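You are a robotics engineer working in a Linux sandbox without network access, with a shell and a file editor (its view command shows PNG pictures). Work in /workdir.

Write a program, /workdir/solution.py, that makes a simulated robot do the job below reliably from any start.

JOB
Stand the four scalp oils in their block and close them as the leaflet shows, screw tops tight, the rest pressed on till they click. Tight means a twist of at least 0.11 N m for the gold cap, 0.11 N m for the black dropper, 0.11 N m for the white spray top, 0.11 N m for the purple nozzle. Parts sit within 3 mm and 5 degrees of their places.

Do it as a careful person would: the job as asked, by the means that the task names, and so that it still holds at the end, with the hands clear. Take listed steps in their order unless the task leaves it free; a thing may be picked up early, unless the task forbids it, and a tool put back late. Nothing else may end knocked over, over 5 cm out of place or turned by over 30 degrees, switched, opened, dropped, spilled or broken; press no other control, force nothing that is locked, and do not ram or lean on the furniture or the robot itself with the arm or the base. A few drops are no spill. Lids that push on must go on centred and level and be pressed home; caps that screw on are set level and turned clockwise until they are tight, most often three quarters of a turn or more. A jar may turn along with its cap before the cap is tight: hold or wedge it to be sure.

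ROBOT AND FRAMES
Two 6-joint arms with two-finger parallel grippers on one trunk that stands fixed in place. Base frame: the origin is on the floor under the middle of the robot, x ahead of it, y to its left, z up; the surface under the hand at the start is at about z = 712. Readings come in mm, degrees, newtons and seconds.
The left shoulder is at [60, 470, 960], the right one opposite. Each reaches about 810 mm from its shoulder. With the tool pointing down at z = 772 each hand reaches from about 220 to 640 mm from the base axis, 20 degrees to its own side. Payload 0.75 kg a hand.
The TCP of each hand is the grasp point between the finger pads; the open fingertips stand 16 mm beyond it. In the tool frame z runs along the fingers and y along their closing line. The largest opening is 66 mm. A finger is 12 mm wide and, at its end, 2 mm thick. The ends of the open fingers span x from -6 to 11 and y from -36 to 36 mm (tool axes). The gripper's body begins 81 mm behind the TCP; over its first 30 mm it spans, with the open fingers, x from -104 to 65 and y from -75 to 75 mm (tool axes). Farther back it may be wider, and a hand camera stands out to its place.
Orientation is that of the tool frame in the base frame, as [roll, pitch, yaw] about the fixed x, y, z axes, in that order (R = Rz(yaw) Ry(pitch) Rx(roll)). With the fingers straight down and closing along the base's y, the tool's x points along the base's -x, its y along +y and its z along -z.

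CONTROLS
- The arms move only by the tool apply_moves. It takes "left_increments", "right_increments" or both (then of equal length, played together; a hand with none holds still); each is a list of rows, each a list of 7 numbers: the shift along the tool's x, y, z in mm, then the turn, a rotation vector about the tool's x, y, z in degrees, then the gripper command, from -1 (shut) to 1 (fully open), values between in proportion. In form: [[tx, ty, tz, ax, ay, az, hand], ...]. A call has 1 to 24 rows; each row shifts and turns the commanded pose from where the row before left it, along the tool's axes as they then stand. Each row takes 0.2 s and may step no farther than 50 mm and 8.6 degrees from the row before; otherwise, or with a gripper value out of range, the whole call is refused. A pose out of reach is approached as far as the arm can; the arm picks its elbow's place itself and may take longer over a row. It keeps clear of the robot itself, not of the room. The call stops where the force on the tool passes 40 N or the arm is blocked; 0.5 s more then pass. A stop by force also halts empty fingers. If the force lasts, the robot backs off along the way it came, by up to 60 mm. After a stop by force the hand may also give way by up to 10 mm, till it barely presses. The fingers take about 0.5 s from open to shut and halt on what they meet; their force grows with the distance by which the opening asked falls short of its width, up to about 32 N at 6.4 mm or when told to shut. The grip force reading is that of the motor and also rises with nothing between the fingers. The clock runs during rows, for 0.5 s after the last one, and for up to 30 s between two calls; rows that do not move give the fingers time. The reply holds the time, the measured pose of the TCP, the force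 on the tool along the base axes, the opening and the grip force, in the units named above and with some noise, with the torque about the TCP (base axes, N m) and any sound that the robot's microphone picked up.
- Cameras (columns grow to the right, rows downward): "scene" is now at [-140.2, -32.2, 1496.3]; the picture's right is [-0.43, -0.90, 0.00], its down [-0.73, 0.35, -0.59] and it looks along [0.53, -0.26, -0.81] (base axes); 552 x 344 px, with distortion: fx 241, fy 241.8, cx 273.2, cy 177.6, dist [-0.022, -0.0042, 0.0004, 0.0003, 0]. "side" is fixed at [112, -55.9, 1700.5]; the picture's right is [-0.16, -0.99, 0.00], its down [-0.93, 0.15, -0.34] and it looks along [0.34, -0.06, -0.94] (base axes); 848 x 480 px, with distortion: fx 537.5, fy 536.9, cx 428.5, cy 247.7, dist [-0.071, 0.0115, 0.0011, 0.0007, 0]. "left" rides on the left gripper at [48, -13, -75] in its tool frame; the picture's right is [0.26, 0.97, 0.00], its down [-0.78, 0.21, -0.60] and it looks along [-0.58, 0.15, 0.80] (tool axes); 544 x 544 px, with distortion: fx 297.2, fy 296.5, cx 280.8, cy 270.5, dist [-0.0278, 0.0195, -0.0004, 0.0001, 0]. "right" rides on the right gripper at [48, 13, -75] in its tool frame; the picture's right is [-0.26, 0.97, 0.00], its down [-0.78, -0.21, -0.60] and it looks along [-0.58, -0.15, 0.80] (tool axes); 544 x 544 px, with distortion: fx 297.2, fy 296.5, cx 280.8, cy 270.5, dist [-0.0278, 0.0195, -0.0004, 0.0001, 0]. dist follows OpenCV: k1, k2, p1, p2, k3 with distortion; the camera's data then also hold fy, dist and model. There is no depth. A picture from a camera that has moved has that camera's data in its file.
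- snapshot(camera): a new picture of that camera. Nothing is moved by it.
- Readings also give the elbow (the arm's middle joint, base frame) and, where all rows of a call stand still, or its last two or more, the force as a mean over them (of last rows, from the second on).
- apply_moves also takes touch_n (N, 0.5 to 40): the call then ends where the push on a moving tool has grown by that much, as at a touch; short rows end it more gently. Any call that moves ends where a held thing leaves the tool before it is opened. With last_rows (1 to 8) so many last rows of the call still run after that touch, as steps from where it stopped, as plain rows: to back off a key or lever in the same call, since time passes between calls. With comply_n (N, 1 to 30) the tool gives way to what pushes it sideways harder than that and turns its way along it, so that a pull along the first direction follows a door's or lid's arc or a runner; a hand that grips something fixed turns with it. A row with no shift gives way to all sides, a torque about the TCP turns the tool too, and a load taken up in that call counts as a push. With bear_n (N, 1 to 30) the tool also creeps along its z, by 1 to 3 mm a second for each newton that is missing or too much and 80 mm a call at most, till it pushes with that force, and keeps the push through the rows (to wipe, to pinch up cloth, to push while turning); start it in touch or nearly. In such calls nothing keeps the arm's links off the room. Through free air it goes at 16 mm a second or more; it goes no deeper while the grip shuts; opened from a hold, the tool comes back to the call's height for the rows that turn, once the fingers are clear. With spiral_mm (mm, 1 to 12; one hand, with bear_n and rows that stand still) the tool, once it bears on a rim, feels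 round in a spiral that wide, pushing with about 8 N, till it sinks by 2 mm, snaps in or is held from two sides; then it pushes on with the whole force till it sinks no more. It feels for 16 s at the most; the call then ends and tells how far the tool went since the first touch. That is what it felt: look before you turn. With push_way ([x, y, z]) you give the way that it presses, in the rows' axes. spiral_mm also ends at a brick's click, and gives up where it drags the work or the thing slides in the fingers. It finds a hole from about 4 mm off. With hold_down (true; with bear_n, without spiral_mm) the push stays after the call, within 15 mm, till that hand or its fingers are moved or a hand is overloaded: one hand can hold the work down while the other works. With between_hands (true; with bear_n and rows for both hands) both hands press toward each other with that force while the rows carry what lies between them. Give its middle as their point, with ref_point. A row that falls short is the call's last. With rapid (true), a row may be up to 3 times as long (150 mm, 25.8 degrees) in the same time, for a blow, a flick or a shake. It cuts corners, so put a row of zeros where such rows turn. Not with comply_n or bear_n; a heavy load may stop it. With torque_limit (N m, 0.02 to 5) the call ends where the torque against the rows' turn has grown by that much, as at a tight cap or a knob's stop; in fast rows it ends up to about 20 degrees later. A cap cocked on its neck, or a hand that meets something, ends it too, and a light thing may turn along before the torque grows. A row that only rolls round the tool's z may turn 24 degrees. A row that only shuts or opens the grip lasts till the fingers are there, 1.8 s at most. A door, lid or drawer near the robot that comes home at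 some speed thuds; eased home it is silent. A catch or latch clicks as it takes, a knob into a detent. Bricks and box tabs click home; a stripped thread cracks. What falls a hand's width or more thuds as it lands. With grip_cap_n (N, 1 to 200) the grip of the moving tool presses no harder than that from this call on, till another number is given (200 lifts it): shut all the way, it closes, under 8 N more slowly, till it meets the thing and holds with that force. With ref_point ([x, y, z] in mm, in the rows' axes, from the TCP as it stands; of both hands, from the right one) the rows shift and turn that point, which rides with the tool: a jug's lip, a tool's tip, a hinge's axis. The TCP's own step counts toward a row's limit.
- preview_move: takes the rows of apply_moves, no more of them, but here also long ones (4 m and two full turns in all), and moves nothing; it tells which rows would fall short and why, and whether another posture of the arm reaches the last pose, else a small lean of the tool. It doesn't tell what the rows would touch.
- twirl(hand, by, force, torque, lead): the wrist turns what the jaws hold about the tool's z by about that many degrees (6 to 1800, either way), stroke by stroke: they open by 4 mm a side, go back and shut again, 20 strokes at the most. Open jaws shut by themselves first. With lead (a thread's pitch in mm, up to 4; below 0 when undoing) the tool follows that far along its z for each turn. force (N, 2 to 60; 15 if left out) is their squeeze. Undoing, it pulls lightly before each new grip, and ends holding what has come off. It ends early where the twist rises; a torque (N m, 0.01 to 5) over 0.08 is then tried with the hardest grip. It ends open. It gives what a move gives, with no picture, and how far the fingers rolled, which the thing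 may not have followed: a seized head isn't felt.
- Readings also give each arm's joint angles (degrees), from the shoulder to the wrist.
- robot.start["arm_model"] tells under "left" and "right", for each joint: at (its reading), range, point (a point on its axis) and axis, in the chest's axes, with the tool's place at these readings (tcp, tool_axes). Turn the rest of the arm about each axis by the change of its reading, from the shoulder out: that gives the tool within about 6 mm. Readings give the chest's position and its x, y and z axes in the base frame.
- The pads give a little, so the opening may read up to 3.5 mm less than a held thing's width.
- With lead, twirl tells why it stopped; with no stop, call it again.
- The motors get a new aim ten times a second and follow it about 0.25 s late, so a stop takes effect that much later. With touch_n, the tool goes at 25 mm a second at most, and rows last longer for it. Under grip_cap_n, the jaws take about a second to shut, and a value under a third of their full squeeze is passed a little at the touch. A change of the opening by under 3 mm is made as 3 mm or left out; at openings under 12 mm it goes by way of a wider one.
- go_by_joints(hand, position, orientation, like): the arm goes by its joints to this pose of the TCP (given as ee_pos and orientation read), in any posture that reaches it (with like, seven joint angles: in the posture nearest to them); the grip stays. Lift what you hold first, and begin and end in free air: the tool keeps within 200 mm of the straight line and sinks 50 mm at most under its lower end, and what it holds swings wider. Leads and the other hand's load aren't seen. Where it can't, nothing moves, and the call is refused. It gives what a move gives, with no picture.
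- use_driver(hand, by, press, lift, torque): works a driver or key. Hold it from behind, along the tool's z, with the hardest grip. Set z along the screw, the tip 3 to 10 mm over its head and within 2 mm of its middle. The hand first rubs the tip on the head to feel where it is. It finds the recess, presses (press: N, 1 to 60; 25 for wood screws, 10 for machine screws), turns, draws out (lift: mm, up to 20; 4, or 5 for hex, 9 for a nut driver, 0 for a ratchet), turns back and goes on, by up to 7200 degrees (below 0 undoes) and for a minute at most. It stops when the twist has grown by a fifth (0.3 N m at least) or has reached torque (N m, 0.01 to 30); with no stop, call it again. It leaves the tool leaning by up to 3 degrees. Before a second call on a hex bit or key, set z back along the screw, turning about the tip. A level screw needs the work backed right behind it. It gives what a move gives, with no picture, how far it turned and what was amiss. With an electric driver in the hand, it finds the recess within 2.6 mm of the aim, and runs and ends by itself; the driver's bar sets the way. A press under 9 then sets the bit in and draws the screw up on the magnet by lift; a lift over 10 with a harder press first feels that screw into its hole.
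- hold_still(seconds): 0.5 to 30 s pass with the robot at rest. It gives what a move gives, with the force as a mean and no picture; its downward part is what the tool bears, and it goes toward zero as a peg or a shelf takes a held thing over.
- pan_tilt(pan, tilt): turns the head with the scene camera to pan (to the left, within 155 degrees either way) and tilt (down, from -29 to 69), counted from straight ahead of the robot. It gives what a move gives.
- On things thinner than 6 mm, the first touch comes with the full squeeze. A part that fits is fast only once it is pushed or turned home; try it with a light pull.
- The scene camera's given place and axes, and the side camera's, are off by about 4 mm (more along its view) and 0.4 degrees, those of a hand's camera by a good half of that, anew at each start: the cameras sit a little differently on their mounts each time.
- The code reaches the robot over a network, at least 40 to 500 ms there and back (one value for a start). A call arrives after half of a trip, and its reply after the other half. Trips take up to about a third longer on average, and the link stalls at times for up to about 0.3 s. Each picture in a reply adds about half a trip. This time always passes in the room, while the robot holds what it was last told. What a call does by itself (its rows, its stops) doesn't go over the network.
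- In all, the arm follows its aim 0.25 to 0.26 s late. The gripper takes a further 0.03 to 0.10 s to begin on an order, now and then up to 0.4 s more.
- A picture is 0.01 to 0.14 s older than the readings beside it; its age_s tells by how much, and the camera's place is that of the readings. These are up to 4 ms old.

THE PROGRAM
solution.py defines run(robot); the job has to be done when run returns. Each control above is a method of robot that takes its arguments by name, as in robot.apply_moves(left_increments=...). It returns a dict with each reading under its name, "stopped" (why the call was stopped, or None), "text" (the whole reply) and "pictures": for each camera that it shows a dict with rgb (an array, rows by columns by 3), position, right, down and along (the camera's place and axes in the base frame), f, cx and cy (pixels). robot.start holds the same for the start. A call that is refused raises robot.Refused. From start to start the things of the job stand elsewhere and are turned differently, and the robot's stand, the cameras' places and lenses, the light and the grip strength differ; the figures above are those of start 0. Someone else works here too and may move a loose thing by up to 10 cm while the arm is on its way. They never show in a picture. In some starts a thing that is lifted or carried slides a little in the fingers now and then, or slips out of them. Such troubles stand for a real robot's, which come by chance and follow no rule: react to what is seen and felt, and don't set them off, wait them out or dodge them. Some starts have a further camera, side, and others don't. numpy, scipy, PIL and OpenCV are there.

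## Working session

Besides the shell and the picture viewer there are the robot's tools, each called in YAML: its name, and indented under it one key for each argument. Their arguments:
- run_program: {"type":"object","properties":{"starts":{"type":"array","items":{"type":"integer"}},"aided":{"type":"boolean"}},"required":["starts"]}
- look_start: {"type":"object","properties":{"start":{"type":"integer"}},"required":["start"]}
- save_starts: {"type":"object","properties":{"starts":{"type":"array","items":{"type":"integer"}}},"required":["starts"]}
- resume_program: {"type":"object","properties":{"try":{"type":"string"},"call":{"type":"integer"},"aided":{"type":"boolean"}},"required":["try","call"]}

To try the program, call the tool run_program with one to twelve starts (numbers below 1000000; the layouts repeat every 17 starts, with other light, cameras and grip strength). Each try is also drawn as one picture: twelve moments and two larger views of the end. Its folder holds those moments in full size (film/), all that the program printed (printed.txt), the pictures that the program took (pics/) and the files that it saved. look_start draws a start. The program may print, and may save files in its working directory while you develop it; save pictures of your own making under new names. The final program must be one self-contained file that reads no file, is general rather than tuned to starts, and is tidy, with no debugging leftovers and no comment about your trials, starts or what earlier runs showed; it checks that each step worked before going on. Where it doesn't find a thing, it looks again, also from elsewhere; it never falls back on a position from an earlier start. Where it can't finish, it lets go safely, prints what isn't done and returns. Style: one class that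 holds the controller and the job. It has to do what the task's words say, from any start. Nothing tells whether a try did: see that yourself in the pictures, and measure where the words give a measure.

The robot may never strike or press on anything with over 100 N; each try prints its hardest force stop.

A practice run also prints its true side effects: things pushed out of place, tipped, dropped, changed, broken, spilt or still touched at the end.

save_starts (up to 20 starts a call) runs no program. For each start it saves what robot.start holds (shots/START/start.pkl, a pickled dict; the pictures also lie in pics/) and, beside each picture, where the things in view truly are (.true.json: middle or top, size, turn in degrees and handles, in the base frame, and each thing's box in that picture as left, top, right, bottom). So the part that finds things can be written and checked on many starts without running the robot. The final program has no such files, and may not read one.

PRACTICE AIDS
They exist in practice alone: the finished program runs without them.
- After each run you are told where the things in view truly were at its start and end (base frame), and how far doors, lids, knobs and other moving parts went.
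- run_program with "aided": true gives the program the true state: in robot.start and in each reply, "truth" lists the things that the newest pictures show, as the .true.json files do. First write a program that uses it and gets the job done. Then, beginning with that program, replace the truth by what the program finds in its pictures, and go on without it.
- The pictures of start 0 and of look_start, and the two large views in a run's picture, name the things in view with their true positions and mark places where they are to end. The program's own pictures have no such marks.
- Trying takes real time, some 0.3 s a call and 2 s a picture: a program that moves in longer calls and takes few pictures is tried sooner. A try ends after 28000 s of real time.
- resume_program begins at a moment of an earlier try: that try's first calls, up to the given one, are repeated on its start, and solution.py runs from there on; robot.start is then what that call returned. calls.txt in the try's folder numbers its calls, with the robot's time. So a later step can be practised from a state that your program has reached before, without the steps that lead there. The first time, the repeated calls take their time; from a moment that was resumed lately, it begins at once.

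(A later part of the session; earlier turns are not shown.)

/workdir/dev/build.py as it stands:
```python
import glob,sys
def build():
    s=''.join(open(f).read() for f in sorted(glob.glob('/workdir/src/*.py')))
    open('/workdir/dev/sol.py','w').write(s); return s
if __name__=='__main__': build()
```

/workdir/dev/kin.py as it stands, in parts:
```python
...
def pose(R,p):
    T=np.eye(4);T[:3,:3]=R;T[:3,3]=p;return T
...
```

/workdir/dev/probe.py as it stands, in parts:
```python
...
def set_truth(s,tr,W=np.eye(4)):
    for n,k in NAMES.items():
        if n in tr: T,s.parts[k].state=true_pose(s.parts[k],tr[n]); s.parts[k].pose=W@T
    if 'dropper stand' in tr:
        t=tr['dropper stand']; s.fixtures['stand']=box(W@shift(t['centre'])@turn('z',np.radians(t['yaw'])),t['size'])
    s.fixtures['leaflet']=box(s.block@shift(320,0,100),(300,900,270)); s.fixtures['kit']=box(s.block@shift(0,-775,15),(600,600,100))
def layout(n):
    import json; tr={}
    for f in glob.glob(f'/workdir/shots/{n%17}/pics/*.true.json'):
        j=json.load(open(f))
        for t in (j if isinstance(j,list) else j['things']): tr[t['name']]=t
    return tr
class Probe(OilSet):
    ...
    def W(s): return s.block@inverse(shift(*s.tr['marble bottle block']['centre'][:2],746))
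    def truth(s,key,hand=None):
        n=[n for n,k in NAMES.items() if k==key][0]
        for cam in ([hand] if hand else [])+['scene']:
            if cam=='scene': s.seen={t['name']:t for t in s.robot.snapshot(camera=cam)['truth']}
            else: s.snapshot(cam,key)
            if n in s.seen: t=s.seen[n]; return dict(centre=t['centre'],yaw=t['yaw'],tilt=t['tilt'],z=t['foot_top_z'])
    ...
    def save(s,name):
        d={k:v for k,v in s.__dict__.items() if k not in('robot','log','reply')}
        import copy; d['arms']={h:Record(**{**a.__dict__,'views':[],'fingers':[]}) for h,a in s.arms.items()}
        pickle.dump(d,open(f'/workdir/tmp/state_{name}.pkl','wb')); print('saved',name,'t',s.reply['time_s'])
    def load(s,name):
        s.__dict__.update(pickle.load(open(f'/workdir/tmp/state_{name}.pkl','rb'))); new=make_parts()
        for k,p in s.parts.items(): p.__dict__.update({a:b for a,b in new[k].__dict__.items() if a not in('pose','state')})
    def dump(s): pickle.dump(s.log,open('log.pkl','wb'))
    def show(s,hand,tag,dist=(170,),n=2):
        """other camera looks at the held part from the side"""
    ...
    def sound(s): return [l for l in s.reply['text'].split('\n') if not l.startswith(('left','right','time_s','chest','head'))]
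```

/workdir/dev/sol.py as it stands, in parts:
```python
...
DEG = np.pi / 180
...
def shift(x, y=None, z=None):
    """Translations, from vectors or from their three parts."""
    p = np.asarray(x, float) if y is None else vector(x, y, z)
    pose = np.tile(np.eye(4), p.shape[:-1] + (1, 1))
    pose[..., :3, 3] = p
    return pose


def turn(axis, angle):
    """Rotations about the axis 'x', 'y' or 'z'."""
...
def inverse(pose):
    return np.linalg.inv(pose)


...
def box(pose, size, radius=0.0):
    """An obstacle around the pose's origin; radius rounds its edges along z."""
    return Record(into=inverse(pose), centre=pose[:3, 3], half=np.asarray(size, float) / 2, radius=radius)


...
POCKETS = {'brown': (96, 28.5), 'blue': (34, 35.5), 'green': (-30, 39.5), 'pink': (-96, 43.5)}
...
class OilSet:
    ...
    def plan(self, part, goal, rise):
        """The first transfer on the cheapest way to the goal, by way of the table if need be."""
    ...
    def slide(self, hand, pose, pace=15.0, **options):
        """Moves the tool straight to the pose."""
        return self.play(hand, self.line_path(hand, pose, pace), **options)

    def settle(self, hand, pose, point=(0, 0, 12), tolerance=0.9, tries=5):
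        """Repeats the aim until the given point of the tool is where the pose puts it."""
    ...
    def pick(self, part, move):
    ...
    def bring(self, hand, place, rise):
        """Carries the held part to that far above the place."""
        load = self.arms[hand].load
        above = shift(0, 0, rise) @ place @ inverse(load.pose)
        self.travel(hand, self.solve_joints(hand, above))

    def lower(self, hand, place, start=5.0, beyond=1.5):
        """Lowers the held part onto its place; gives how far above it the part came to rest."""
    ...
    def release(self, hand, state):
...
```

```bash
cd /workdir && cat src/m_robot.py src/n_plan.py src/o_act.py
```

```text
# ---------------------------------------------------------------- the robot and its job

class Failed(Exception):
    """A step did not work."""


class OilSet:
    """Drives the two arms and assembles the set."""

    def __init__(self, robot):
        self.robot = robot
        self.reply = robot.start
        self.arms = {hand: Record(error=np.zeros(18), aim=read_pose(self.reply, hand), way=np.zeros(6),
                                  goal=read_joints(self.reply, hand), gap=OPEN, views=[], fingers=[], load=None)
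                     for hand in HANDS}
        self.block = None
        self.parts = make_parts()
        self.fixtures = {'robot': box(shift(-130, 0, 735), (604, 1500, 200))}
        for hand in HANDS:
            self.fixtures[hand] = box(shift(SHOULDER[hand] - 60 * UP), (190, 190, 220), 95)
        self.active = None

    # ------------------------------------------------------------ moving

    def joints(self, hand):
        return read_joints(self.reply, hand)

    def tool(self, hand):
        """Where the tool really is."""
        return tool_at(hand, self.joints(hand), self.arms[hand].error)

    def solve_joints(self, hand, poses):
        return joints_for(hand, poses, self.arms[hand].error)

    @staticmethod
    def lag(q, way, push=(0, 0, 0)):
        """How far the aim must lead the joints: for gravity, the tool's push (N) and friction."""
        load = gravity_torques(q) - jacobian(q)[:3].T @ push / 1000
        return JOINT_FRICTION * way + JOINT_GIVE * (GEAR_LOSS * np.abs(load) * way - load)

    def play(self, hand, goals, gap=None, rest=1, pushes=None, **options):
        """Takes the joints through the goals, one row each; gives why it was stopped, if it was."""
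        arm = self.arms[hand]
        arm.gap = arm.gap if gap is None else float(np.clip(gap, 0, OPEN))
        steps = []
        for goal, push in zip(goals, np.zeros((len(goals), 3)) if pushes is None else pushes):
            arm.way = np.clip(arm.way + (goal - arm.goal) / (0.03 * DEG), -1, 1)
            arm.goal = goal
            aim = tool_at(hand, goal + self.lag(goal, arm.way, push))
            step = step_of(inverse(arm.aim) @ aim)
            count = int(max(norm(step[:3]) / 49, norm(step[3:]) / (8.5 * DEG))) + 1
            for pose in between(arm.aim, aim, count):
                steps.append(step_of(inverse(arm.aim) @ pose))
                arm.aim = pose
        rows = [[*map(float, step / [1, 1, 1, DEG, DEG, DEG]), arm.gap / OPEN * 2 - 1]
                for step in steps + [np.zeros(6)] * rest]
        for first in range(0, len(rows), 24):
            self.reply = self.robot.apply_moves(**{hand + '_increments': rows[first:first + 24]}, **options)
            if self.reply['stopped']:
                arm.aim, arm.goal = read_pose(self.reply, hand), self.joints(hand)
                return self.reply['stopped']
        return None

    def take_aim(self, hand):
        """Sets the commanded pose anew; it is unknown at the start and after the robot has acted by itself."""
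        arm = self.arms[hand]
        arm.goal, arm.way = self.joints(hand), np.zeros(6)
        arm.aim = tool_at(hand, arm.goal + self.lag(arm.goal, arm.way))
        self.reply = self.robot.go_by_joints(
            hand=hand, position=arm.aim[:3, 3].tolist(), like=list(self.reply[hand + '_joint angles']),
            orientation=Rotation.from_matrix(arm.aim[:3, :3]).as_euler('xyz', degrees=True).tolist())

    def joint_path(self, hand, start, end, pace=42.0):
        """Joint goals from start (left out) to end, each within a row's step of the one before."""
        shares = np.linspace(0, 1, 41)
        poses = tool_at(hand, start + (end - start) * shares[:, None])
        turns = Rotation.from_matrix((inverse(poses[:-1]) @ poses[1:])[:, :3, :3]).magnitude()
        cost = np.cumsum(np.r_[0, np.maximum(norm(np.diff(poses[:, :3, 3], axis=0)) / pace, turns / (8 * DEG)) + 1e-6])
        marks = np.linspace(0, cost[-1], int(cost[-1]) + 2)[1:]
        return start + (end - start) * np.interp(marks, cost, shares)[:, None]

    def line_path(self, hand, end, pace=15.0):
        """Joint goals that take the tool straight to the pose."""
        arm = self.arms[hand]
        start = tool_at(hand, arm.goal, arm.error)
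        step = step_of(inverse(start) @ end)
        count = int(max(norm(step[:3]) / pace, norm(step[3:]) / (min(pace, 16) * DEG / 2))) + 1
        return self.solve_joints(hand, between(start, end, count))

    def offset(self, hand, pose):
        """How far the tool is from the pose, with a degree counted as a millimetre."""
        return norm(step_of(inverse(self.tool(hand)) @ pose) / [1, 1, 1, DEG, DEG, DEG])

    # ------------------------------------------------------------ looking

    def snapshot(self, hand):
        raw = self.robot.snapshot(camera=hand)['pictures'][hand]
        return make_picture(raw, self.reply, hand, self.arms[hand].error)

    def fit_fingers(self, picture):
        """Matches the fingertips in the picture, which tells how the camera sits on the gripper."""
        arm, model = self.arms[picture.hand], finger_edges(picture.gap)
        seat = arm.error[12:]
        for reach in (22, 12, 6, 3):
            edges = find_edges(picture, pose_of(seat) @ CAMERA_MOUNT[picture.hand], model, reach, np.ones_like(picture.clear))
            seat = solve(lambda x: misses(picture, pose_of(x) @ CAMERA_MOUNT[picture.hand], edges), seat,
                         ERROR_SPREAD[12:], ERROR_SPREAD[12:], reach / 4)
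        arm.fingers.append((picture, edges))
        arm.error[12:] = seat

    def calibrate(self):
        """Fits both arms' errors and the block's place to all matched edges."""
        def unpack(x):
            return {'left': x[:18], 'right': x[18:36]}, shift(x[36], x[37], self.block[2, 3]) @ turn('z', x[38])

        def residuals(x):
            errors, block = unpack(x)
            parts = []
            for hand, arm in self.arms.items():
                parts += [misses(p, inverse(block) @ true_camera(p, errors[hand]), e) for p, e in arm.views]
                parts += [misses(p, pose_of(errors[hand][12:]) @ CAMERA_MOUNT[hand], e) for p, e in arm.fingers]
            return np.concatenate(parts)

        x = np.r_[self.arms['left'].error, self.arms['right'].error,
                  self.block[:2, 3], np.arctan2(self.block[1, 0], self.block[0, 0])]
        spread = np.r_[ERROR_SPREAD, ERROR_SPREAD, np.inf, np.inf, np.inf]
        for softness, rounds in ((20, 2), (3, 1), (0.5, 3)):
            x = solve(residuals, x, np.minimum(spread, np.r_[[9] * 38, DEG]), spread / 4, softness, rounds)
        errors, self.block = unpack(x)
        for hand, arm in self.arms.items():
            arm.error = errors[hand].copy()
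        return np.median(np.abs(residuals(x)))

    def learn_from_block(self, picture):
        """Adds a view of the block to the calibration."""
        if self.block is None:
            score, guess = match_block(picture, (480, 50), 320, np.arange(0, 360, 3) * DEG)
        else:
            yaw = np.arctan2(self.block[1, 0], self.block[0, 0])
            score, guess = match_block(picture, self.block[:3, 3], 90, yaw + np.arange(-16, 17, 2) * DEG)
        edges = fit_block(picture, guess) if score > 0.35 else None
        if edges is None:
            return False
        if self.block is None:
            self.block = shift(guess[:3, 3]) @ turn('z', np.arctan2(guess[1, 0], guess[0, 0]))
        self.arms[picture.hand].views.append((picture, edges))
        self.calibrate()
        return True

    def block_views(self, hand, picture, count):
        """Postures as unlike as can be that show the block from a safe height."""
        centre = self.block[:3, 3]
        poses = view_poses(hand, centre, (210, 260, 320), (-15, 0, 15, 30, 45, 60), range(-180, 180, 20), range(-80, 81, 20))
        q = self.solve_joints(hand, poses)
        good = joint_room(q) > 12 * DEG
        poses, q = poses[good], q[good]
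        body = apply(poses, gripper_points(OPEN)[::3])
        pixels = project(picture, apply(self.block, BLOCK_EDGES.points[::6]), poses @ CAMERA_MOUNT[hand])
        steep = unit((poses @ CAMERA_MOUNT[hand])[:, :3, 3] - centre)[:, 2]
        q = q[(body[..., 2].min(1) > TABLE + 165) & (body[..., 0].max(1) < centre[0] + 110) & (steep > 0.62)
              & (sample(picture.clear, pixels).mean(1) > 0.85)]
        chosen = [picture.joints]
        for _ in range(count if len(q) else 0):
            chosen.append(q[norm((q[:, None] - chosen) * [2, 1.5, 1.5, 1, 1, 0.6]).min(1).argmax()])
        route = [chosen.pop(0)]
        while chosen:
            route.append(chosen.pop(int(norm(np.array(chosen) - route[-1]).argmin())))
        return route[1:]

    def find_block(self, hand):
        for x, y in ((470, 50), (470, 200), (470, -100), (350, 50)):
            poses = view_poses(hand, np.array([x, y, TABLE + BLOCK_SIZE[2]]), (380,), (10, 20, 30), (0,))
            q = self.solve_joints(hand, poses)
            self.travel(hand, q[(joint_room(q) > 10 * DEG).argmax()], gap=OPEN)
            picture = self.snapshot(hand)
            self.fit_fingers(picture)
            if self.learn_from_block(picture):
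                return picture
        raise Failed('the block was not found')

    # ------------------------------------------------------------ planning

    def obstacles(self, *but):
        """Everything known on and around the table, without the given parts."""
        things = [box(shift(500, 0, TABLE - 50), (2000, 3000, 100))] + list(self.fixtures.values())
        if self.block is not None:
            things.append(box(self.block @ shift(0, 0, -BLOCK_SIZE[2] / 2), BLOCK_SIZE))
        for part in self.parts.values():
            if part.pose is not None and part.state != 'held' and not any(part is other for other in but):
                things += solids(part, part.pose)
        return things

    def posture_cost(self, hand, poses, gap, obstacles, rise):
        """The cost of each tool pose, which must also be reachable that much higher."""
        cost = np.where(poses[:, 2, 2] < 0.1, 0.0, np.inf)
        for height, weight in ((0, 1.0), (rise, 0.4)):
            live = np.isfinite(cost)
            cost[live] += weight * strain(self.solve_joints(hand, shift(0, 0, height) @ poses[live]))
        live = np.isfinite(cost)
        cost[live] += crowding(poses[live], gap, obstacles)
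        return cost + ramp(np.arccos(np.clip(-poses[:, 2, 2], -1, 1)), 55 * DEG)

    def grasp_costs(self, part, grasps, places, rise):
        """For each place, hand and kind of grasp: the cost of its best copy, and which copy that is."""
        costs = np.full((len(places), len(HANDS), len(grasps), 24), np.inf)
        obstacles = self.obstacles(part)
        for way in part.holds:
            kinds = [k for k, grasp in enumerate(grasps) if grasp.hold is way]
            poses = np.array(places)[:, None, None] @ np.array([grasps[k].poses for k in kinds])
            level = np.abs(poses[..., 2, 1]) < 0.1
            for h, hand in enumerate(HANDS):
                cost = np.full(level.shape, np.inf)
                cost[level] = self.posture_cost(hand, poses[level], way.width + 12, obstacles, rise)
                costs[:, h][:, kinds, :cost.shape[2]] = cost
        return costs.min(-1), costs.argmin(-1)

    def free_spots(self, part, count=12):
        """Open places on the table around the block, spread out."""
        spots = apply(self.block, vector(*grid(np.arange(-200, 101, 20), np.arange(-380, 321, 20)), -14))
        room = clearance(spots[:, None] + vector(*grid((-30, 30), (-30, 30)), 0), self.obstacles(part)[1:])
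        spots, chosen = spots[room >= min(45, np.percentile(room, 85))], []
        while len(chosen) < min(count, len(spots)):
            apart = norm(spots[:, None] - chosen).min(1) if chosen else -norm(spots - [330, 0, TABLE])
            chosen.append(spots[apart.argmax()])
        return np.array(chosen)

    def plan(self, part, goal, rise):
        """The first transfer on the cheapest way to the goal, by way of the table if need be."""
        grasps = grasps_of(part)
        places, states = [part.pose, goal], [part.state, 'set']
        costs, copies = map(np.concatenate, zip(self.grasp_costs(part, grasps, [part.pose], self.rise_of(part)),
                                                self.grasp_costs(part, grasps, [goal], rise)))
        extra = np.array([grasp.cost for grasp in grasps]) + 4.0
        if (costs[0] + costs[1] + extra).min() > 9:
            for x, y, _ in self.free_spots(part):
                if part.stands:
                    yaws = np.arange(0, 90 if part.square else 1, 30) * DEG
                    places += [standing_pose(part, x, y, yaw) for yaw in yaws]
                    states += ['standing'] * len(yaws)
                if part.state == 'lying':
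                    places += [lying_pose(part, x, y, yaw) for yaw in np.arange(0, 360, 20) * DEG]
                    states += ['lying'] * 18
            if len(places) > 2:
                more = self.grasp_costs(part, grasps, places[2:], 50)
                costs, copies = np.concatenate([costs, more[0]]), np.concatenate([copies, more[1]])
        steps = np.array([(cost + costs + extra).min((1, 2)) for cost in costs])
        left = np.where(np.arange(len(places)) == 1, 0, np.inf)
        for _ in range(2):
            left = np.minimum(left, (steps + left).min(1))
        to = 1 + (steps[0] + left)[1:].argmin()
        if not np.isfinite(steps[0, to] + left[to]):
            raise Failed(f'no way was found to move the {part.name}')
        h, k = np.unravel_index((costs[0] + costs[to] + extra).argmin(), costs[0].shape)
        grasp = grasps[k].poses[copies[0, h, k]]
        return Record(hand=HANDS[h], hold=grasps[k].hold, lean=grasps[k].lean, grasp=grasp, state=states[to],
                      place=places[to] @ grasps[k].poses[copies[to, h, k]] @ inverse(grasp), cost=steps[0, to] + left[to])

    def rise_of(self, part):
        """How far the part must be lifted to come free."""
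        return 15 - part.low if part.state in ('racked', 'set') and part.low < -20 else 45

    # ------------------------------------------------------------ going places

    def carried_points(self, hand):
        arm = self.arms[hand]
        points = gripper_points(arm.gap if arm.load is None else arm.load.hold.width)
        return points if arm.load is None else np.r_[points, apply(arm.load.pose, arm.load.part.points)]

    def keep_upright(self, hand, goals):
        """Turns the tool about the wrist so that the bottle in it stays upright."""
        arm = self.arms[hand]
        poses = tool_at(hand, goals, arm.error) @ shift(0, 0, -HAND_LENGTH)
        axes = poses[:, :3, :3] @ arm.load.pose[:3, 2]
        righting = Rotation.from_rotvec(unit(np.cross(axes, UP)) * angle_between(axes, UP)[:, None])
        poses[:, :3, :3] = righting.as_matrix() @ poses[:, :3, :3]
        return self.solve_joints(hand, poses @ shift(0, 0, HAND_LENGTH))

    def raised(self, hand, q, height):
        """The posture with the tool that much higher, drawn in toward the shoulder if that is out of reach."""
        pose = shift(0, 0, height) @ tool_at(hand, q, self.arms[hand].error)
        inward = -np.array([np.cos(q[0]), np.sin(q[0]), 0])
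        options = self.solve_joints(hand, shift(inward * np.arange(0, 60, 10)[:, None]) @ pose)
        good = (joint_room(options) > 0) & (np.abs(options - q).max(1) < 70 * DEG)
        return options[good.argmax()] if good.any() else q - [0, min(height / 400, 0.5), 0, 0, 0, 0]

    def route(self, hand, end):
        """Joint goals to the end posture that pass over everything on the table."""
        arm, points, obstacles = self.arms[hand], self.carried_points(hand), self.obstacles()
        upright = arm.load is not None and arm.load.part.square and arm.load.upright
        lowest = [apply(tool_at(hand, q, arm.error), points)[:, 2].min() for q in (arm.goal, end)]
        needed = min(25, clearance(apply(tool_at(hand, np.array([arm.goal, end]), arm.error), points), obstacles).min() - 4)
        best = None
        for level, pull in itertools.product((135, 165, 210, 270), (0, 25)):
            ups = [self.raised(hand, q, TABLE + level - low) if low < TABLE + level else q
                   for q, low in zip((arm.goal, end), lowest)]
            middle = (ups[0] + ups[1]) / 2 + np.array([0, -pull, pull, 0, 0, 0]) * DEG
            stations = [arm.goal, ups[0], *([middle] if pull else []), ups[1], end]
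            legs = [self.joint_path(hand, a, b) for a, b in zip(stations, stations[1:]) if np.abs(a - b).max() > 1e-6]
            goals = np.concatenate(legs or [[end]])
            if upright:
                goals[:-1] = self.keep_upright(hand, goals)[:-1]
            fine = np.r_[goals, (goals[1:] + goals[:-1]) / 2]
            room = clearance(apply(tool_at(hand, fine, arm.error), points), obstacles).min()
            smooth = np.abs(np.diff(np.r_[[arm.goal], goals], axis=0)).max() < 45 * DEG
            score = room if smooth and joint_room(goals).min() > -3 * DEG else -np.inf
            if best is None or score > best[0]:
                best = (score, goals)
            if score >= needed:
                break
        if best[0] < min(needed, 6):
            raise Failed('no free way for the arm')
        return best[1]

    def travel(self, hand, end, gap=None, rest=1):
        """Takes the arm to a posture, after the other one has made room."""
        if self.active not in (None, hand):
            self.park(self.active)
        self.active = hand
        if self.play(hand, self.route(hand, end), gap=gap, rest=rest):
            self.take_aim(hand)
            raise Failed('the arm was stopped on its way')

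    def park(self, hand):
        self.active = None
        self.travel(hand, self.solve_joints(hand, tool_pose(SHOULDER[hand] + [240, 20 * SIDE[hand], 60], 0)), rest=0)
        self.active = None

    def slide(self, hand, pose, pace=15.0, **options):
        """Moves the tool straight to the pose."""
        return self.play(hand, self.line_path(hand, pose, pace), **options)

    def settle(self, hand, pose, point=(0, 0, 12), tolerance=0.9, tries=5):
        """Repeats the aim until the given point of the tool is where the pose puts it."""
        arm, point = self.arms[hand], np.r_[point, 1]
        goal = self.solve_joints(hand, pose)
        for _ in range(tries):
            off = ((self.tool(hand) - pose) @ point)[:3]
            if norm(off * [1, 1, 0.7]) < tolerance:
                break
            arm.goal, arm.way = goal, np.clip((goal - self.joints(hand)) / (0.06 * DEG), -1, 1)
            self.play(hand, [goal], rest=0)
        return norm(((self.tool(hand) - pose) @ point)[:3])

    def viewpoint(self, hand, target, distance, toward, avoid=()):
        """The posture and its cost for a look at the target, as nearly as may be from the direction toward."""
        poses = view_poses(hand, target, distance * np.array([0.85, 1, 1.2]), range(-45, 76, 15), range(-180, 180, 30),
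                           range(-90, 91, 30))
        q = self.solve_joints(hand, poses)
        eyes = (poses @ CAMERA_MOUNT[hand])[:, :3, 3] - target
        cost = (strain(q) + ramp(angle_between(eyes, np.array(toward, float)), 9 * DEG) + ramp(norm(eyes) - distance, distance / 5)
                + 0.3 * norm(q - self.arms[hand].goal))
        live = np.isfinite(cost)
        body = apply(poses[live], gripper_points(OPEN))
        cost[live] += np.where(clearance(body, self.obstacles() + list(avoid)) > 30, 0, np.inf)
        return q[cost.argmin()], cost.min()

    # ------------------------------------------------------------ picking and placing

    def grip(self, hand, gap):
        self.play(hand, [], gap=gap, rest=2)

    def hover(self, grasp):
        """The tool's pose before and after a grasp."""
        return shift(0, 0, 35) @ grasp @ shift(0, 0, -25)

    def pick(self, part, move):
        hand, way = move.hand, move.hold
        arm, rise = self.arms[hand], self.rise_of(part)
        self.travel(hand, self.solve_joints(hand, self.hover(part.pose @ move.grasp)), gap=OPEN)
        self.refresh(part, hand)
        tool = part.pose @ move.grasp
        self.slide(hand, shift(0, 0, 20) @ tool, gap=way.width + 12, rest=0)
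        self.slide(hand, tool, pace=7, rest=0)
        self.settle(hand, tool)
        self.grip(hand, way.width - part.squeeze)
        gap = self.reply[hand + '_finger_gap']
        if not way.width - 4.5 < gap < way.width + 2:
            raise Failed(f'the {part.name} was not gripped')
        arm.load = Record(part=part, hold=way, pose=in_fingers(inverse(self.tool(hand)) @ part.pose, move.grasp),
                          upright=part.state != 'lying', gap=gap)
        part.state = 'held'
        self.slide(hand, shift(0, 0, rise) @ tool, pace=10)

    def bring(self, hand, place, rise):
        """Carries the held part to that far above the place."""
        load = self.arms[hand].load
        above = shift(0, 0, rise) @ place @ inverse(load.pose)
        self.travel(hand, self.solve_joints(hand, above))

    def lower(self, hand, place, start=5.0, beyond=1.5):
        """Lowers the held part onto its place; gives how far above it the part came to rest."""
        load = self.arms[hand].load
        tool = place @ inverse(load.pose)
        foot = (load.pose @ [0, 0, load.part.low, 1])[:3]
        self.slide(hand, shift(0, 0, start) @ tool, pace=10, rest=0)
        self.settle(hand, shift(0, 0, start) @ tool, foot)
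        self.slide(hand, shift(0, 0, -beyond) @ tool, pace=4)
        return (self.tool(hand) @ load.pose - place)[2, 3]

    def release(self, hand, state):
        arm = self.arms[hand]
        load, tool = arm.load, self.tool(hand)
        load.part.pose, load.part.state, arm.load = tool @ load.pose, state, None
        arm.goal, arm.way = self.joints(hand), np.zeros(6)
        self.play(hand, [arm.goal], rest=0)
        self.grip(hand, load.hold.width + 12)
        self.slide(hand, self.hover(tool), pace=10)
```

```bash
cd /workdir && cat dev/probe.py dev/dv.py dev/viz.py solution.py; ls runs tmp shots
```

```text
from dv import *
NAMES={'brown square bottle':'brown','blue square bottle':'blue','green square bottle':'green','pink square bottle':'pink','roller ball plug':'plug','gold cap':'gold','black dropper':'dropper','white spray top':'spray','clear spray cover':'cover','purple nozzle':'nozzle','red tip cap':'tip'}
def true_pose(part,t):
    y=np.radians(t['yaw'])
    if t['tilt']>30: R=turn('z',y-np.pi/2)@turn('y',np.radians(t['tilt'])); state='lying'
    else: R=turn('z',y); state='standing'
    T=shift(t['centre'])@R@shift(0,0,-(part.low+part.high)/2)
    if state=='lying' and t['centre'][2]<740: T[2,3]=TABLE+part.lying[0]
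    elif state=='standing' and abs(T[2,3]+part.low-TABLE)<2: T[2,3]=TABLE-part.low
    elif abs(T[2,3]-792)<1.5 and not part.square: T[2,3]=792; state='racked'
    return T,state
def set_truth(s,tr,W=np.eye(4)):
    for n,k in NAMES.items():
        if n in tr: T,s.parts[k].state=true_pose(s.parts[k],tr[n]); s.parts[k].pose=W@T
    if 'dropper stand' in tr:
        t=tr['dropper stand']; s.fixtures['stand']=box(W@shift(t['centre'])@turn('z',np.radians(t['yaw'])),t['size'])
    s.fixtures['leaflet']=box(s.block@shift(320,0,100),(300,900,270)); s.fixtures['kit']=box(s.block@shift(0,-775,15),(600,600,100))
def layout(n):
    import json; tr={}
    for f in glob.glob(f'/workdir/shots/{n%17}/pics/*.true.json'):
        j=json.load(open(f))
        for t in (j if isinstance(j,list) else j['things']): tr[t['name']]=t
    return tr
class Probe(OilSet):
    tag=''
    def __init__(s,robot): super().__init__(robot); s.log=[]; s.tr={}
    def snapshot(s,hand,tag=None):
        r=s.robot.snapshot(camera=hand); raw=r['pictures'][hand]
        s.log.append(dict(hand=hand,raw=dict(raw),reply={k:v for k,v in s.reply.items() if k not in('pictures','truth','arm_model','text')},truth=r.get('truth'),tag=tag or s.tag,load={h:a.load and (a.load.part.name,a.load.pose) for h,a in s.arms.items()},error={h:a.error.copy() for h,a in s.arms.items()},block=s.block))
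        s.seen={t['name']:t for t in r.get('truth') or []}; s.tr.update(s.seen)
        return make_picture(raw,s.reply,hand,s.arms[hand].error)
    def W(s): return s.block@inverse(shift(*s.tr['marble bottle block']['centre'][:2],746))
    def truth(s,key,hand=None):
        n=[n for n,k in NAMES.items() if k==key][0]
        for cam in ([hand] if hand else [])+['scene']:
            if cam=='scene': s.seen={t['name']:t for t in s.robot.snapshot(camera=cam)['truth']}
            else: s.snapshot(cam,key)
            if n in s.seen: t=s.seen[n]; return dict(centre=t['centre'],yaw=t['yaw'],tilt=t['tilt'],z=t['foot_top_z'])
    def refresh(s,part,hand):
        key=[k for k,p in s.parts.items() if p is part][0]; t=s.truth(key,hand)
        if t:
            T,st=true_pose(part,t); T=s.W()@T
            if st=='lying' or part.square:
                d=step_of(inverse(part.pose)@T)
                if st!='lying': T=T@turn('z',wrap(d[5],np.pi/2)-d[5])
                part.pose=T
            else: part.pose=part.pose.copy(); part.pose[:3,3]=T[:3,3]
    def setup(s,n=8):
        s.tag='block'
        for h in HANDS: s.take_aim(h); s.park(h)
        for h in HANDS:
            p=s.find_block(h)
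            for q in s.block_views(h,p,n): s.travel(h,q,rest=2); s.learn_from_block(s.snapshot(h))
        s.tag=''
    def save(s,name):
        d={k:v for k,v in s.__dict__.items() if k not in('robot','log','reply')}
        import copy; d['arms']={h:Record(**{**a.__dict__,'views':[],'fingers':[]}) for h,a in s.arms.items()}
        pickle.dump(d,open(f'/workdir/tmp/state_{name}.pkl','wb')); print('saved',name,'t',s.reply['time_s'])
    def load(s,name):
        s.__dict__.update(pickle.load(open(f'/workdir/tmp/state_{name}.pkl','rb'))); new=make_parts()
        for k,p in s.parts.items(): p.__dict__.update({a:b for a,b in new[k].__dict__.items() if a not in('pose','state')})
    def dump(s): pickle.dump(s.log,open('log.pkl','wb'))
    def show(s,hand,tag,dist=(170,),n=2):
        """other camera looks at the held part from the side"""
        load=s.arms[hand].load; other=HANDS[1-HANDS.index(hand)]; act=s.active
        T=s.tool(hand)@load.pose; mid=(T@[0,0,(load.part.low+load.part.high)/2,1])[:3]; s.snapshot(hand,'own '+tag)
        poses=view_poses(other,mid,dist,(20,35,50,65,80),range(-180,180,30),range(-60,61,15),above=20); q=s.solve_joints(other,poses)
        mine=apply(s.tool(hand),gripper_points(30)); obs=s.obstacles()+[box(shift(p),(30,30,30)) for p in mine[::4]]
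        ok=(joint_room(q)>5*DEG); poses,q=poses[ok],q[ok]; ok=clearance(apply(poses,gripper_points(66)),obs)>25; poses,q=poses[ok],q[ok]
        d=unit((poses@CAMERA_MOUNT[other])[:,:3,3]-mid); c=abs(d@T[:3,2])+.5*abs(d@s.tool(hand)[:3,1])
        if len(c):
            s.active=None; s.fixtures.update({i:b for i,b in enumerate(obs[-len(mine[::4]):])}); s.travel(other,q[c.argmin()],rest=2); s.snapshot(other,'side '+tag); s.park(other)
            s.fixtures={k:v for k,v in s.fixtures.items() if isinstance(k,str)}; s.active=act
    def f(s,h): return np.array(s.reply.get(h+'_mean force',s.reply[h+'_ft_force']))
    def sound(s): return [l for l in s.reply['text'].split('\n') if not l.startswith(('left','right','time_s','chest','head'))]
"""dev helpers on top of sol"""
import sys,time,pickle,glob,os; sys.path.insert(0,'/workdir/dev')
import sol
from sol import *
import viz
np.set_printoptions(precision=2,suppress=True,linewidth=200)
U=np.r_[[DEG]*6,1,1,1,[DEG]*3,1,1,1,[DEG]*3]
def calib(L):
    s=OilSet(Record(start=L[0]['reply']))
    for l in L:
        if l['tag']!='block': continue
        p=make_picture(l['raw'],l['reply'],l['hand'],s.arms[l['hand']].error)
        if not s.arms[l['hand']].fingers: s.fit_fingers(p)
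        s.learn_from_block(p)
    return s
def old(L): return [dict(hand=l['cam'],raw=l['pic'],reply=l['read'],tag=l['tag'],truth=l['truth']) for l in L if l['cam'] in HANDS]
def truths(L):
    tr={}
    for l in L:
        for t in l['truth'] or []: tr[t['name']]=t
    return tr
def rectify(p,O,U,V,ur,vr,z=6,grid=5,gamma=1.):
    u=np.arange(ur[0],ur[1],1/z);v=np.arange(vr[0],vr[1],1/z); uu,vv=np.meshgrid(u,v)
    m=project(p,np.array(O)+uu[...,None]*np.array(U)+vv[...,None]*np.array(V)).astype(np.float32)
    im=cv2.remap(((p.rgb/255.)**gamma*255).astype(np.uint8),m[...,0],m[...,1],cv2.INTER_CUBIC); ov=im.copy()
    for a in range(int(np.ceil(ur[0]/grid))*grid,int(ur[1]),grid):
        x=int(round((a-ur[0])*z)); cv2.line(ov,(x,0),(x,im.shape[0]),(0,255,255) if a else (255,0,0))
        if a%10==0: cv2.putText(im,str(a),(x+1,im.shape[0]-4),0,.35,(255,255,255))
    for a in range(int(np.ceil(vr[0]/grid))*grid,int(vr[1]),grid):
        y=int(round((a-vr[0])*z)); cv2.line(ov,(0,y),(im.shape[1],y),(0,255,255) if a else (255,0,0))
        if a%10==0: cv2.putText(im,str(a),(0,y-1),0,.35,(255,255,255))
    return cv2.addWeighted(im,.8,ov,.2,0)
import cv2,numpy as np,pickle
def sheet(ims,path,cols=4,labels=None,size=None):
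    ims=[np.ascontiguousarray(i) for i in ims]
    if size: ims=[cv2.resize(i,(size,size*i.shape[0]//i.shape[1]),interpolation=cv2.INTER_AREA if size<i.shape[1] else cv2.INTER_CUBIC) for i in ims]
    H=max(i.shape[0] for i in ims);W=max(i.shape[1] for i in ims)
    rows=-(-len(ims)//cols); S=np.zeros((rows*H,cols*W,3),np.uint8)
    for k,i in enumerate(ims):
        y,x=k//cols*H,k%cols*W; S[y:y+i.shape[0],x:x+i.shape[1]]=i
        cv2.putText(S,str(labels[k] if labels is not None else k),(x+3,y+15),0,.5,(255,255,0),1)
    cv2.imwrite(path,S[...,::-1])
def crop(im,c,r,z=1):
    p=cv2.copyMakeBorder(im,r,r,r,r,cv2.BORDER_CONSTANT); x,y=[int(np.clip(round(v),0,im.shape[1-k]-1)) for k,v in enumerate(c)]
    return cv2.resize(p[y:y+2*r,x:x+2*r],None,fx=z,fy=z,interpolation=cv2.INTER_CUBIC)
def cam_T(p):
    T=np.eye(4);R=np.stack([p['right'],p['down'],p['along']],1);u,_,vt=np.linalg.svd(R);T[:3,:3]=u@vt;T[:3,3]=p['position'];return T
def proj(p,X,T=None):
    T=cam_T(p) if T is None else T
    Y=(np.atleast_2d(X)-T[:3,3])@T[:3,:3]; x=Y[:,0]/Y[:,2];y=Y[:,1]/Y[:,2];r2=x*x+y*y;k1,k2,p1,p2,k3=p['dist']
    g=1+r2*(k1+r2*(k2+r2*k3))
    return np.stack([p['f']*(x*g+2*p1*x*y+p2*(r2+2*x*x))+p['cx'],p['fy']*(y*g+p1*(r2+2*y*y)+2*p2*x*y)+p['cy']],1)
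COL=[(200,0,0),(0,140,0),(0,0,220),(200,120,0),(150,0,150),(0,150,150),(90,90,90),(0,0,0)]
def plot(series,title='',w=400,h=260,ylim=None,dots=False):
    im=np.full((h,w,3),255,np.uint8); series=[(np.arange(len(s)),np.asarray(s)) if not isinstance(s,tuple) else (np.asarray(s[0]),np.asarray(s[1])) for s in series]
    X=np.concatenate([s[0] for s in series]);Y=np.concatenate([s[1] for s in series]); x0,x1=X.min(),X.max()+1e-9; y0,y1=ylim or (np.nanmin(Y),np.nanmax(Y)+1e-9)
    f=lambda x,y:np.stack([45+(x-x0)/(x1-x0)*(w-55),h-18-(y-y0)/(y1-y0)*(h-38)],-1).round().astype(np.int32)
    for y in np.linspace(y0,y1,5):
        p=f(np.array([x0,x1]),np.array([y,y])); cv2.line(im,tuple(map(int,p[0])),tuple(map(int,p[1])),(225,225,225)); cv2.putText(im,'%.3g'%y,(0,int(p[0][1])+4),0,.38,(0,0,0))
    cv2.putText(im,'%.3g'%x0,(40,h-3),0,.38,(0,0,0));cv2.putText(im,'%.3g'%x1,(w-40,h-3),0,.38,(0,0,0));cv2.putText(im,title,(60,13),0,.45,(0,0,0))
    for k,(x,y) in enumerate(series):
        if dots:
            for p in f(x,y): cv2.circle(im,tuple(map(int,p)),2,COL[k%8],-1)
        else: cv2.polylines(im,[f(x,y)],False,COL[k%8],1,cv2.LINE_AA)
    return im
def rectify(p,Tc,O,U,V,ur,vr,z=4,grid=10,gamma=1.):
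    u=np.arange(ur[0],ur[1],1/z);v=np.arange(vr[0],vr[1],1/z); uu,vv=np.meshgrid(u,v)
    X=np.array(O)+uu.reshape(-1,1)*np.array(U)+vv.reshape(-1,1)*np.array(V)
    m=proj(p,X,Tc).reshape(*uu.shape,2).astype(np.float32)
    im=cv2.remap(((p['rgb']/255.)**gamma*255).astype(np.uint8),m[...,0],m[...,1],cv2.INTER_CUBIC); ov=im.copy()
    for a in range(int(np.ceil(ur[0]/grid))*grid,int(ur[1]),grid):
        x=int(round((a-ur[0])*z)); cv2.line(ov,(x,0),(x,im.shape[0]),(0,255,255) if a else (255,0,0)); cv2.putText(im,str(a),(x+1,im.shape[0]-4),0,.35,(255,255,255))
    for a in range(int(np.ceil(vr[0]/grid))*grid,int(vr[1]),grid):
        y=int(round((a-vr[0])*z)); cv2.line(ov,(0,y),(im.shape[1],y),(0,255,255) if a else (255,0,0)); cv2.putText(im,str(a),(0,y-1),0,.35,(255,255,255))
    return cv2.addWeighted(im,.78,ov,.22,0)
import sys; sys.path.insert(0,'/workdir/dev')
from probe import *
def run(robot):
    s=Probe(robot)
    try:
        s.setup(); s.tag='survey'; C=s.block[:3,3]
        avoid=[box(shift(500,0,TABLE),(2000,3000,280)),box(s.block@shift(390,0,0),(600,3000,560))]
        St=[]
        for y in (300,95,-110,-320):
            for x,tw in ((20,(-.55,0,1)),(-40,(.15,0,1))):
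                t=C+[x,y,-34]; o=[(s.viewpoint(h,t,330,tw,avoid),h) for h in HANDS]; (q,c),h=min(o,key=lambda a:a[0][1]); St.append((h,q,c))
        print([(h[0],round(float(c),1)) for h,q,c in St])
        for h,q,c in sorted(St,key=lambda a:a[0]==s.active,reverse=True):
            s.travel(h,q,gap=14,rest=2); s.snapshot(h); T=tool_at(h,q,s.arms[h].error); cam=T@CAMERA_MOUNT[h]
            a=-np.array([np.cos(q[0]),np.sin(q[0]),0]); 
            for d in (a*30,np.cross(UP,a)*30):
                s.slide(h,shift(d)@T,30,rest=2); s.snapshot(h)
        s.tr.update({t['name']:t for t in robot.snapshot(camera='scene')['truth']}); pickle.dump(s.tr,open('tr.pkl','wb'))
    finally: s.dump()
runs:
002_start0
003_start5
004_start5
005_start5
006_start5
006_start8
007_start5
008_start0
008_start3
008_start5
009_start22
009_start5
010_start5
011_start17
011_start18
011_start19
011_start20
011_start21
011_start22
011_start23
011_start24
011_start25
012_start26
012_start27
012_start28
012_start29
012_start30
012_start31
012_start32
012_start33

shots:
0
1
10
11
12
13
14
15
16
2
3
4
5
6
7
8
9

tmp:
a.png
b.png
blockT5.pkl
c5.pkl
cal5.pkl
scene0.png
scene1.png
scene2.png
side0.png
side1.png
side2.png
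state_cal.pkl
t1.py
t2.py
t3.py
t4.py
t5.py
t6.py
true5.pkl
truthall.py
```

View /workdir/start0/pics/000_side.png

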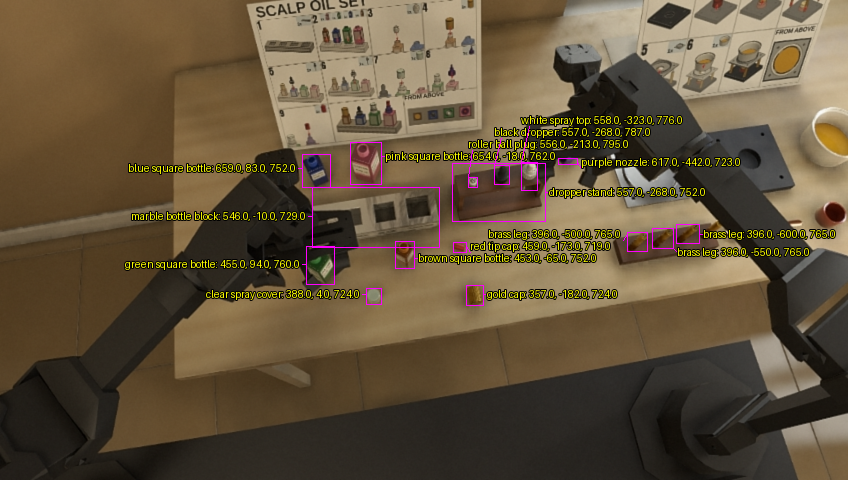

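```bash
cd /workdir && ls runs/010_start5 runs/010_start5/film; tail -30 runs/010_start5/calls.txt; cat runs/010_start5/printed.txt | tail -20; cat tmp/t6.py; python3 - <<'E'
import pickle
tr=pickle.load(open('runs/011_start22/tr.pkl','rb'))
for k,t in tr.items(): print(k,{a:b for a,b in t.items() if a in('centre','size','yaw','tilt')})
E
```

```text
runs/010_start5:
calls.txt
film
film.png
log.pkl
pics
printed.txt
solution.py

runs/010_start5/film:
00_0s.png
01_22s.png
02_38s.png
03_50s.png
04_71s.png
05_84s.png
06_101s.png
07_117s.png
08_132s.png
09_147s.png
10_169s.png
11_184s.png
55 139.7 s apply_moves
56 140.0 s snapshot
57 141.5 s apply_moves
58 142.5 s apply_moves
59 143.6 s apply_moves
60 146.4 s apply_moves
61 147.4 s apply_moves
62 148.9 s apply_moves
63 151.1 s apply_moves
64 151.4 s snapshot
65 157.4 s apply_moves
66 157.7 s snapshot
67 159.4 s apply_moves
68 160.8 s apply_moves
69 162.2 s apply_moves
70 164.3 s apply_moves
71 164.6 s snapshot
72 168.7 s apply_moves
73 169.0 s snapshot
74 170.4 s apply_moves
75 171.5 s apply_moves
76 172.5 s apply_moves
77 173.5 s apply_moves
78 174.6 s apply_moves
79 175.6 s apply_moves
80 178.5 s apply_moves
81 179.5 s apply_moves
82 181.3 s apply_moves
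83 183.6 s apply_moves
84 183.9 s snapshot
saved cal t 116.8
brown left 0 gap 26.5 22.3 [-0.35  0.   -1.33  0.    0.    0.  ]
  off [-0.78 -3.35 -0.84]
  rest 3.0113615429951324 [-1.7  0.5 12.7] []
   {'centre': [446.0, 186.0, 760.0], 'yaw': 0.0, 'tilt': 0, 'z': [720.0, 800.0]} [446.66 185.94 720.01]
blue left -25 gap 33.5 22.4 [-1.55  0.    0.47  0.   -0.01  0.  ]
  off [-0.91  0.06 -0.51]
  rest 3.136413874000368 [-5.9  5.6 12.8] []
   {'centre': [447.0, 123.0, 760.0], 'yaw': 90.0, 'tilt': 0, 'z': [720.0, 800.0]} [446.29 123.11 720.14]
Traceback (most recent call last):
  File "solution.py", line 8, in run
    goal=s.block@shift(0,POCKETS[k][0],-29); m=s.plan(P[k],goal,50); s.pick(P[k],m); l=s.arms[m.hand].load
                                               ~~~~~~^^^^^^^^^^^^^^
  File "/workdir/dev/sol.py", line 817, in plan
    raise Failed(f'no way was found to move the {part.name}')
sol.Failed: no way was found to move the green bottle
import sys; sys.path.insert(0,'dev')
from probe import *
st=pickle.load(open('shots/0/start.pkl','rb'))
for n in map(int,sys.argv[1:] or range(17)):
    tr=layout(n); s=OilSet(Record(start=st)); s.block=shift(*tr['marble bottle block']['centre'][:2],746); set_truth(s,tr); P=s.parts; out=[]; t0=time.time()
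    for k,on,dz in [(k,None,0) for k in POCKETS]+[('plug','brown',80),('gold','brown',68),('dropper','blue',68),('spray','green',84),('cover','spray',16),('nozzle','pink',88),('tip','nozzle',32)]:
        p=P[k]; goal=s.block@shift(0,POCKETS[k][0],-26) if on is None else P[on].pose@shift(0,0,dz); txt=k+':'
        if p.pose is None: txt+='?'; p.state='set'
        for i in range(4):
            if p.state=='set': break
            try: m=s.plan(p,goal,max(40,25-p.low))
            except Failed: txt+='FAIL'; break
            txt+='%s%d%s%s'%(m.hand[0].upper(),round(m.lean/DEG),'n' if m.hold is not p.holds[0] else '','(%.0f)'%m.cost if i==0 else ''); p.pose,p.state=m.place,m.state
            if m.state!='set': txt+='>'+m.state[0]+'>'
        p.pose=goal; p.state='set'; out.append(txt)
    print(n,'%.0fs'%(time.time()-t0),' '.join(out))
brown square bottle {'centre': [444.0, 304.0, 752.0], 'size': [27.0, 27.0, 80.0], 'yaw': 31.0, 'tilt': 0}
blue square bottle {'centre': [570.0, 216.0, 752.0], 'size': [34.0, 34.0, 80.0], 'yaw': 146.0, 'tilt': 0}
green square bottle {'centre': [618.0, 338.0, 760.0], 'size': [38.0, 38.0, 96.0], 'yaw': -14.0, 'tilt': 0}
pink square bottle {'centre': [317.0, 157.0, 762.0], 'size': [42.0, 42.0, 100.0], 'yaw': -107.0, 'tilt': 0}
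roller ball plug {'centre': [409.0, -142.0, 795.0], 'size': [16.0, 16.0, 22.0], 'yaw': 13.0, 'tilt': 0}
gold cap {'centre': [590.0, 107.0, 724.0], 'size': [26.0, 25.0, 32.0], 'yaw': -65.0, 'tilt': 89}
black dropper {'centre': [422.0, -196.0, 787.0], 'size': [26.0, 25.0, 98.0], 'yaw': 13.0, 'tilt': 0}
white spray top {'centre': [435.0, -249.0, 776.0], 'size': [28.0, 27.0, 105.0], 'yaw': 13.0, 'tilt': 0}
clear spray cover {'centre': [313.0, 62.0, 724.0], 'size': [24.0, 23.0, 25.0], 'yaw': 140.0, 'tilt': 0}
purple nozzle {'centre': [290.0, -161.0, 723.0], 'size': [30.0, 29.0, 48.0], 'yaw': -65.0, 'tilt': 110}
red tip cap {'centre': [530.0, -261.0, 719.0], 'size': [14.0, 13.0, 21.0], 'yaw': 71.0, 'tilt': 89}
brass leg {'centre': [296.0, -400.0, 765.0], 'size': [14.0, 14.0, 89.0], 'yaw': 0.0, 'tilt': 0}
marble bottle block {'centre': [446.0, 90.0, 729.0], 'size': [264.0, 72.0, 34.0], 'yaw': -90.0, 'tilt': 0}
dropper stand {'centre': [422.0, -196.0, 752.0], 'size': [170.0, 80.0, 80.0], 'yaw': -77.0, 'tilt': 0}
leaflet {'centre': [762.0, 61.0, 845.0], 'size': [420.0, 193.0, 265.0], 'yaw': -96.0, 'tilt': 0}
leg block {'centre': [296.0, -475.0, 722.0], 'size': [200.0, 50.0, 20.0], 'yaw': -90.0, 'tilt': 0}
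warming plate {'centre': [456.0, -495.0, 721.0], 'size': [140.0, 140.0, 18.0], 'yaw': -90.0, 'tilt': 0}
```

```bash
cd /workdir && grep -n "116.8" runs/010_start5/calls.txt; python3 - <<'E'
import re
s=open('dev/probe.py').read()
s=s.replace("""    s.fixtures['leaflet']=box(s.block@shift(320,0,100),(300,900,270)); s.fixtures['kit']=box(s.block@shift(0,-775,15),(600,600,100))""",
"""    if 'leaflet' in tr:
        t=tr['leaflet']; T=W@shift(t['centre'])@turn('z',np.radians(t['yaw']+90))
        for i in range(5): s.fixtures['leaflet%d'%i]=box(T@shift(-96+i*30+50,0,-133+i*53+26),(100,420,53))
    s.fixtures['kit']=box(s.block@shift(0,-775,15),(600,600,100))""")
s=s.replace("""def layout(n):
    import json; tr={}
    for f in glob.glob(f'/workdir/shots/{n%17}/pics/*.true.json'):
        j=json.load(open(f))
        for t in (j if isinstance(j,list) else j['things']): tr[t['name']]=t
    return tr""","""def layout(n):
    m=17+n%17
    return pickle.load(open(glob.glob(f'/workdir/runs/01[12]_start{m}/tr.pkl')[0],'rb'))""")
open('dev/probe.py','w').write(s)
E
cat runs/010_start5/solution.py
cat > solution.py <<'E'
import sys; sys.path.insert(0,'/workdir/dev')
from probe import *
def run(robot):
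    s=Probe(robot); s.load('cal'); P=s.parts
    set_truth(s,layout(5),s.W()); s.fixtures={k:v for k,v in s.fixtures.items() if k!='leaflet'}
    try:
        for k in POCKETS:
            goal=s.block@shift(0,POCKETS[k][0],-26); m=s.plan(P[k],goal,50); s.pick(P[k],m); l=s.arms[m.hand].load
            s.bring(m.hand,m.place,40); r=s.lower(m.hand,m.place,start=31); print(k,m.hand,round(m.lean/DEG),'rest',round(r,1),s.f(m.hand)); s.release(m.hand,'set')
            P[k].pose=m.place; print('  ',s.truth(k,m.hand))
        s.save('bottles')
        k='plug'; goal=P['brown'].pose@shift(0,0,80); m=s.plan(P[k],goal,40); h=m.hand; s.pick(P[k],m); l=s.arms[h].load
        print(k,h,round(m.lean/DEG),l.gap,s.truth(k,h),(s.tool(h)@l.pose)[:3,3])
        s.bring(h,m.place,25); s.show(h,'plug')
        s.save('plug')
        tool=m.place@inverse(l.pose); foot=(l.pose@[0,0,-8,1])[:3]
        s.slide(h,shift(0,0,12)@tool,10,rest=0); print(s.settle(h,shift(0,0,12)@tool,foot,tolerance=.6))
        for z in (9,6,3,0,-3,-6,-10,-14,-18,-22,-26):
            st=s.slide(h,shift(0,0,z)@tool,3,rest=2); t=s.truth(k,h)
            print(z,(s.tool(h)@l.pose-m.place)[:3,3],s.f(h),t['centre'],t['tilt'],st,s.sound())
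            if st: break
        s.show(h,'plug2')
    finally: s.dump()
E
python3 dev/build.py
```

```text
44:44 116.8 s apply_moves
import sys; sys.path.insert(0,'/workdir/dev')
from probe import *
def run(robot):
    s=Probe(robot)
    try:
        s.setup(); set_truth(s,{**layout(5),**s.tr},s.W()); s.save('cal'); P=s.parts
        for k in POCKETS:
            goal=s.block@shift(0,POCKETS[k][0],-29); m=s.plan(P[k],goal,50); s.pick(P[k],m); l=s.arms[m.hand].load
            print(k,m.hand,round(m.lean/DEG),'gap',l.gap,s.reply[m.hand+'_grip_force'],step_of(l.pose@m.grasp)); s.snapshot(m.hand,'held '+k)
            s.bring(m.hand,m.place,50); s.snapshot(m.hand,'over '+k); print('  off',(s.tool(m.hand)-tool_at(m.hand,s.arms[m.hand].goal,s.arms[m.hand].error))[:3,3])
            print('  rest',s.lower(m.hand,m.place,33),s.f(m.hand),s.sound()); s.release(m.hand,'set'); print('  ',s.truth(k,m.hand),(inverse(s.W())@P[k].pose)[:3,3])
        s.save('bottles')
    finally: s.dump()
```

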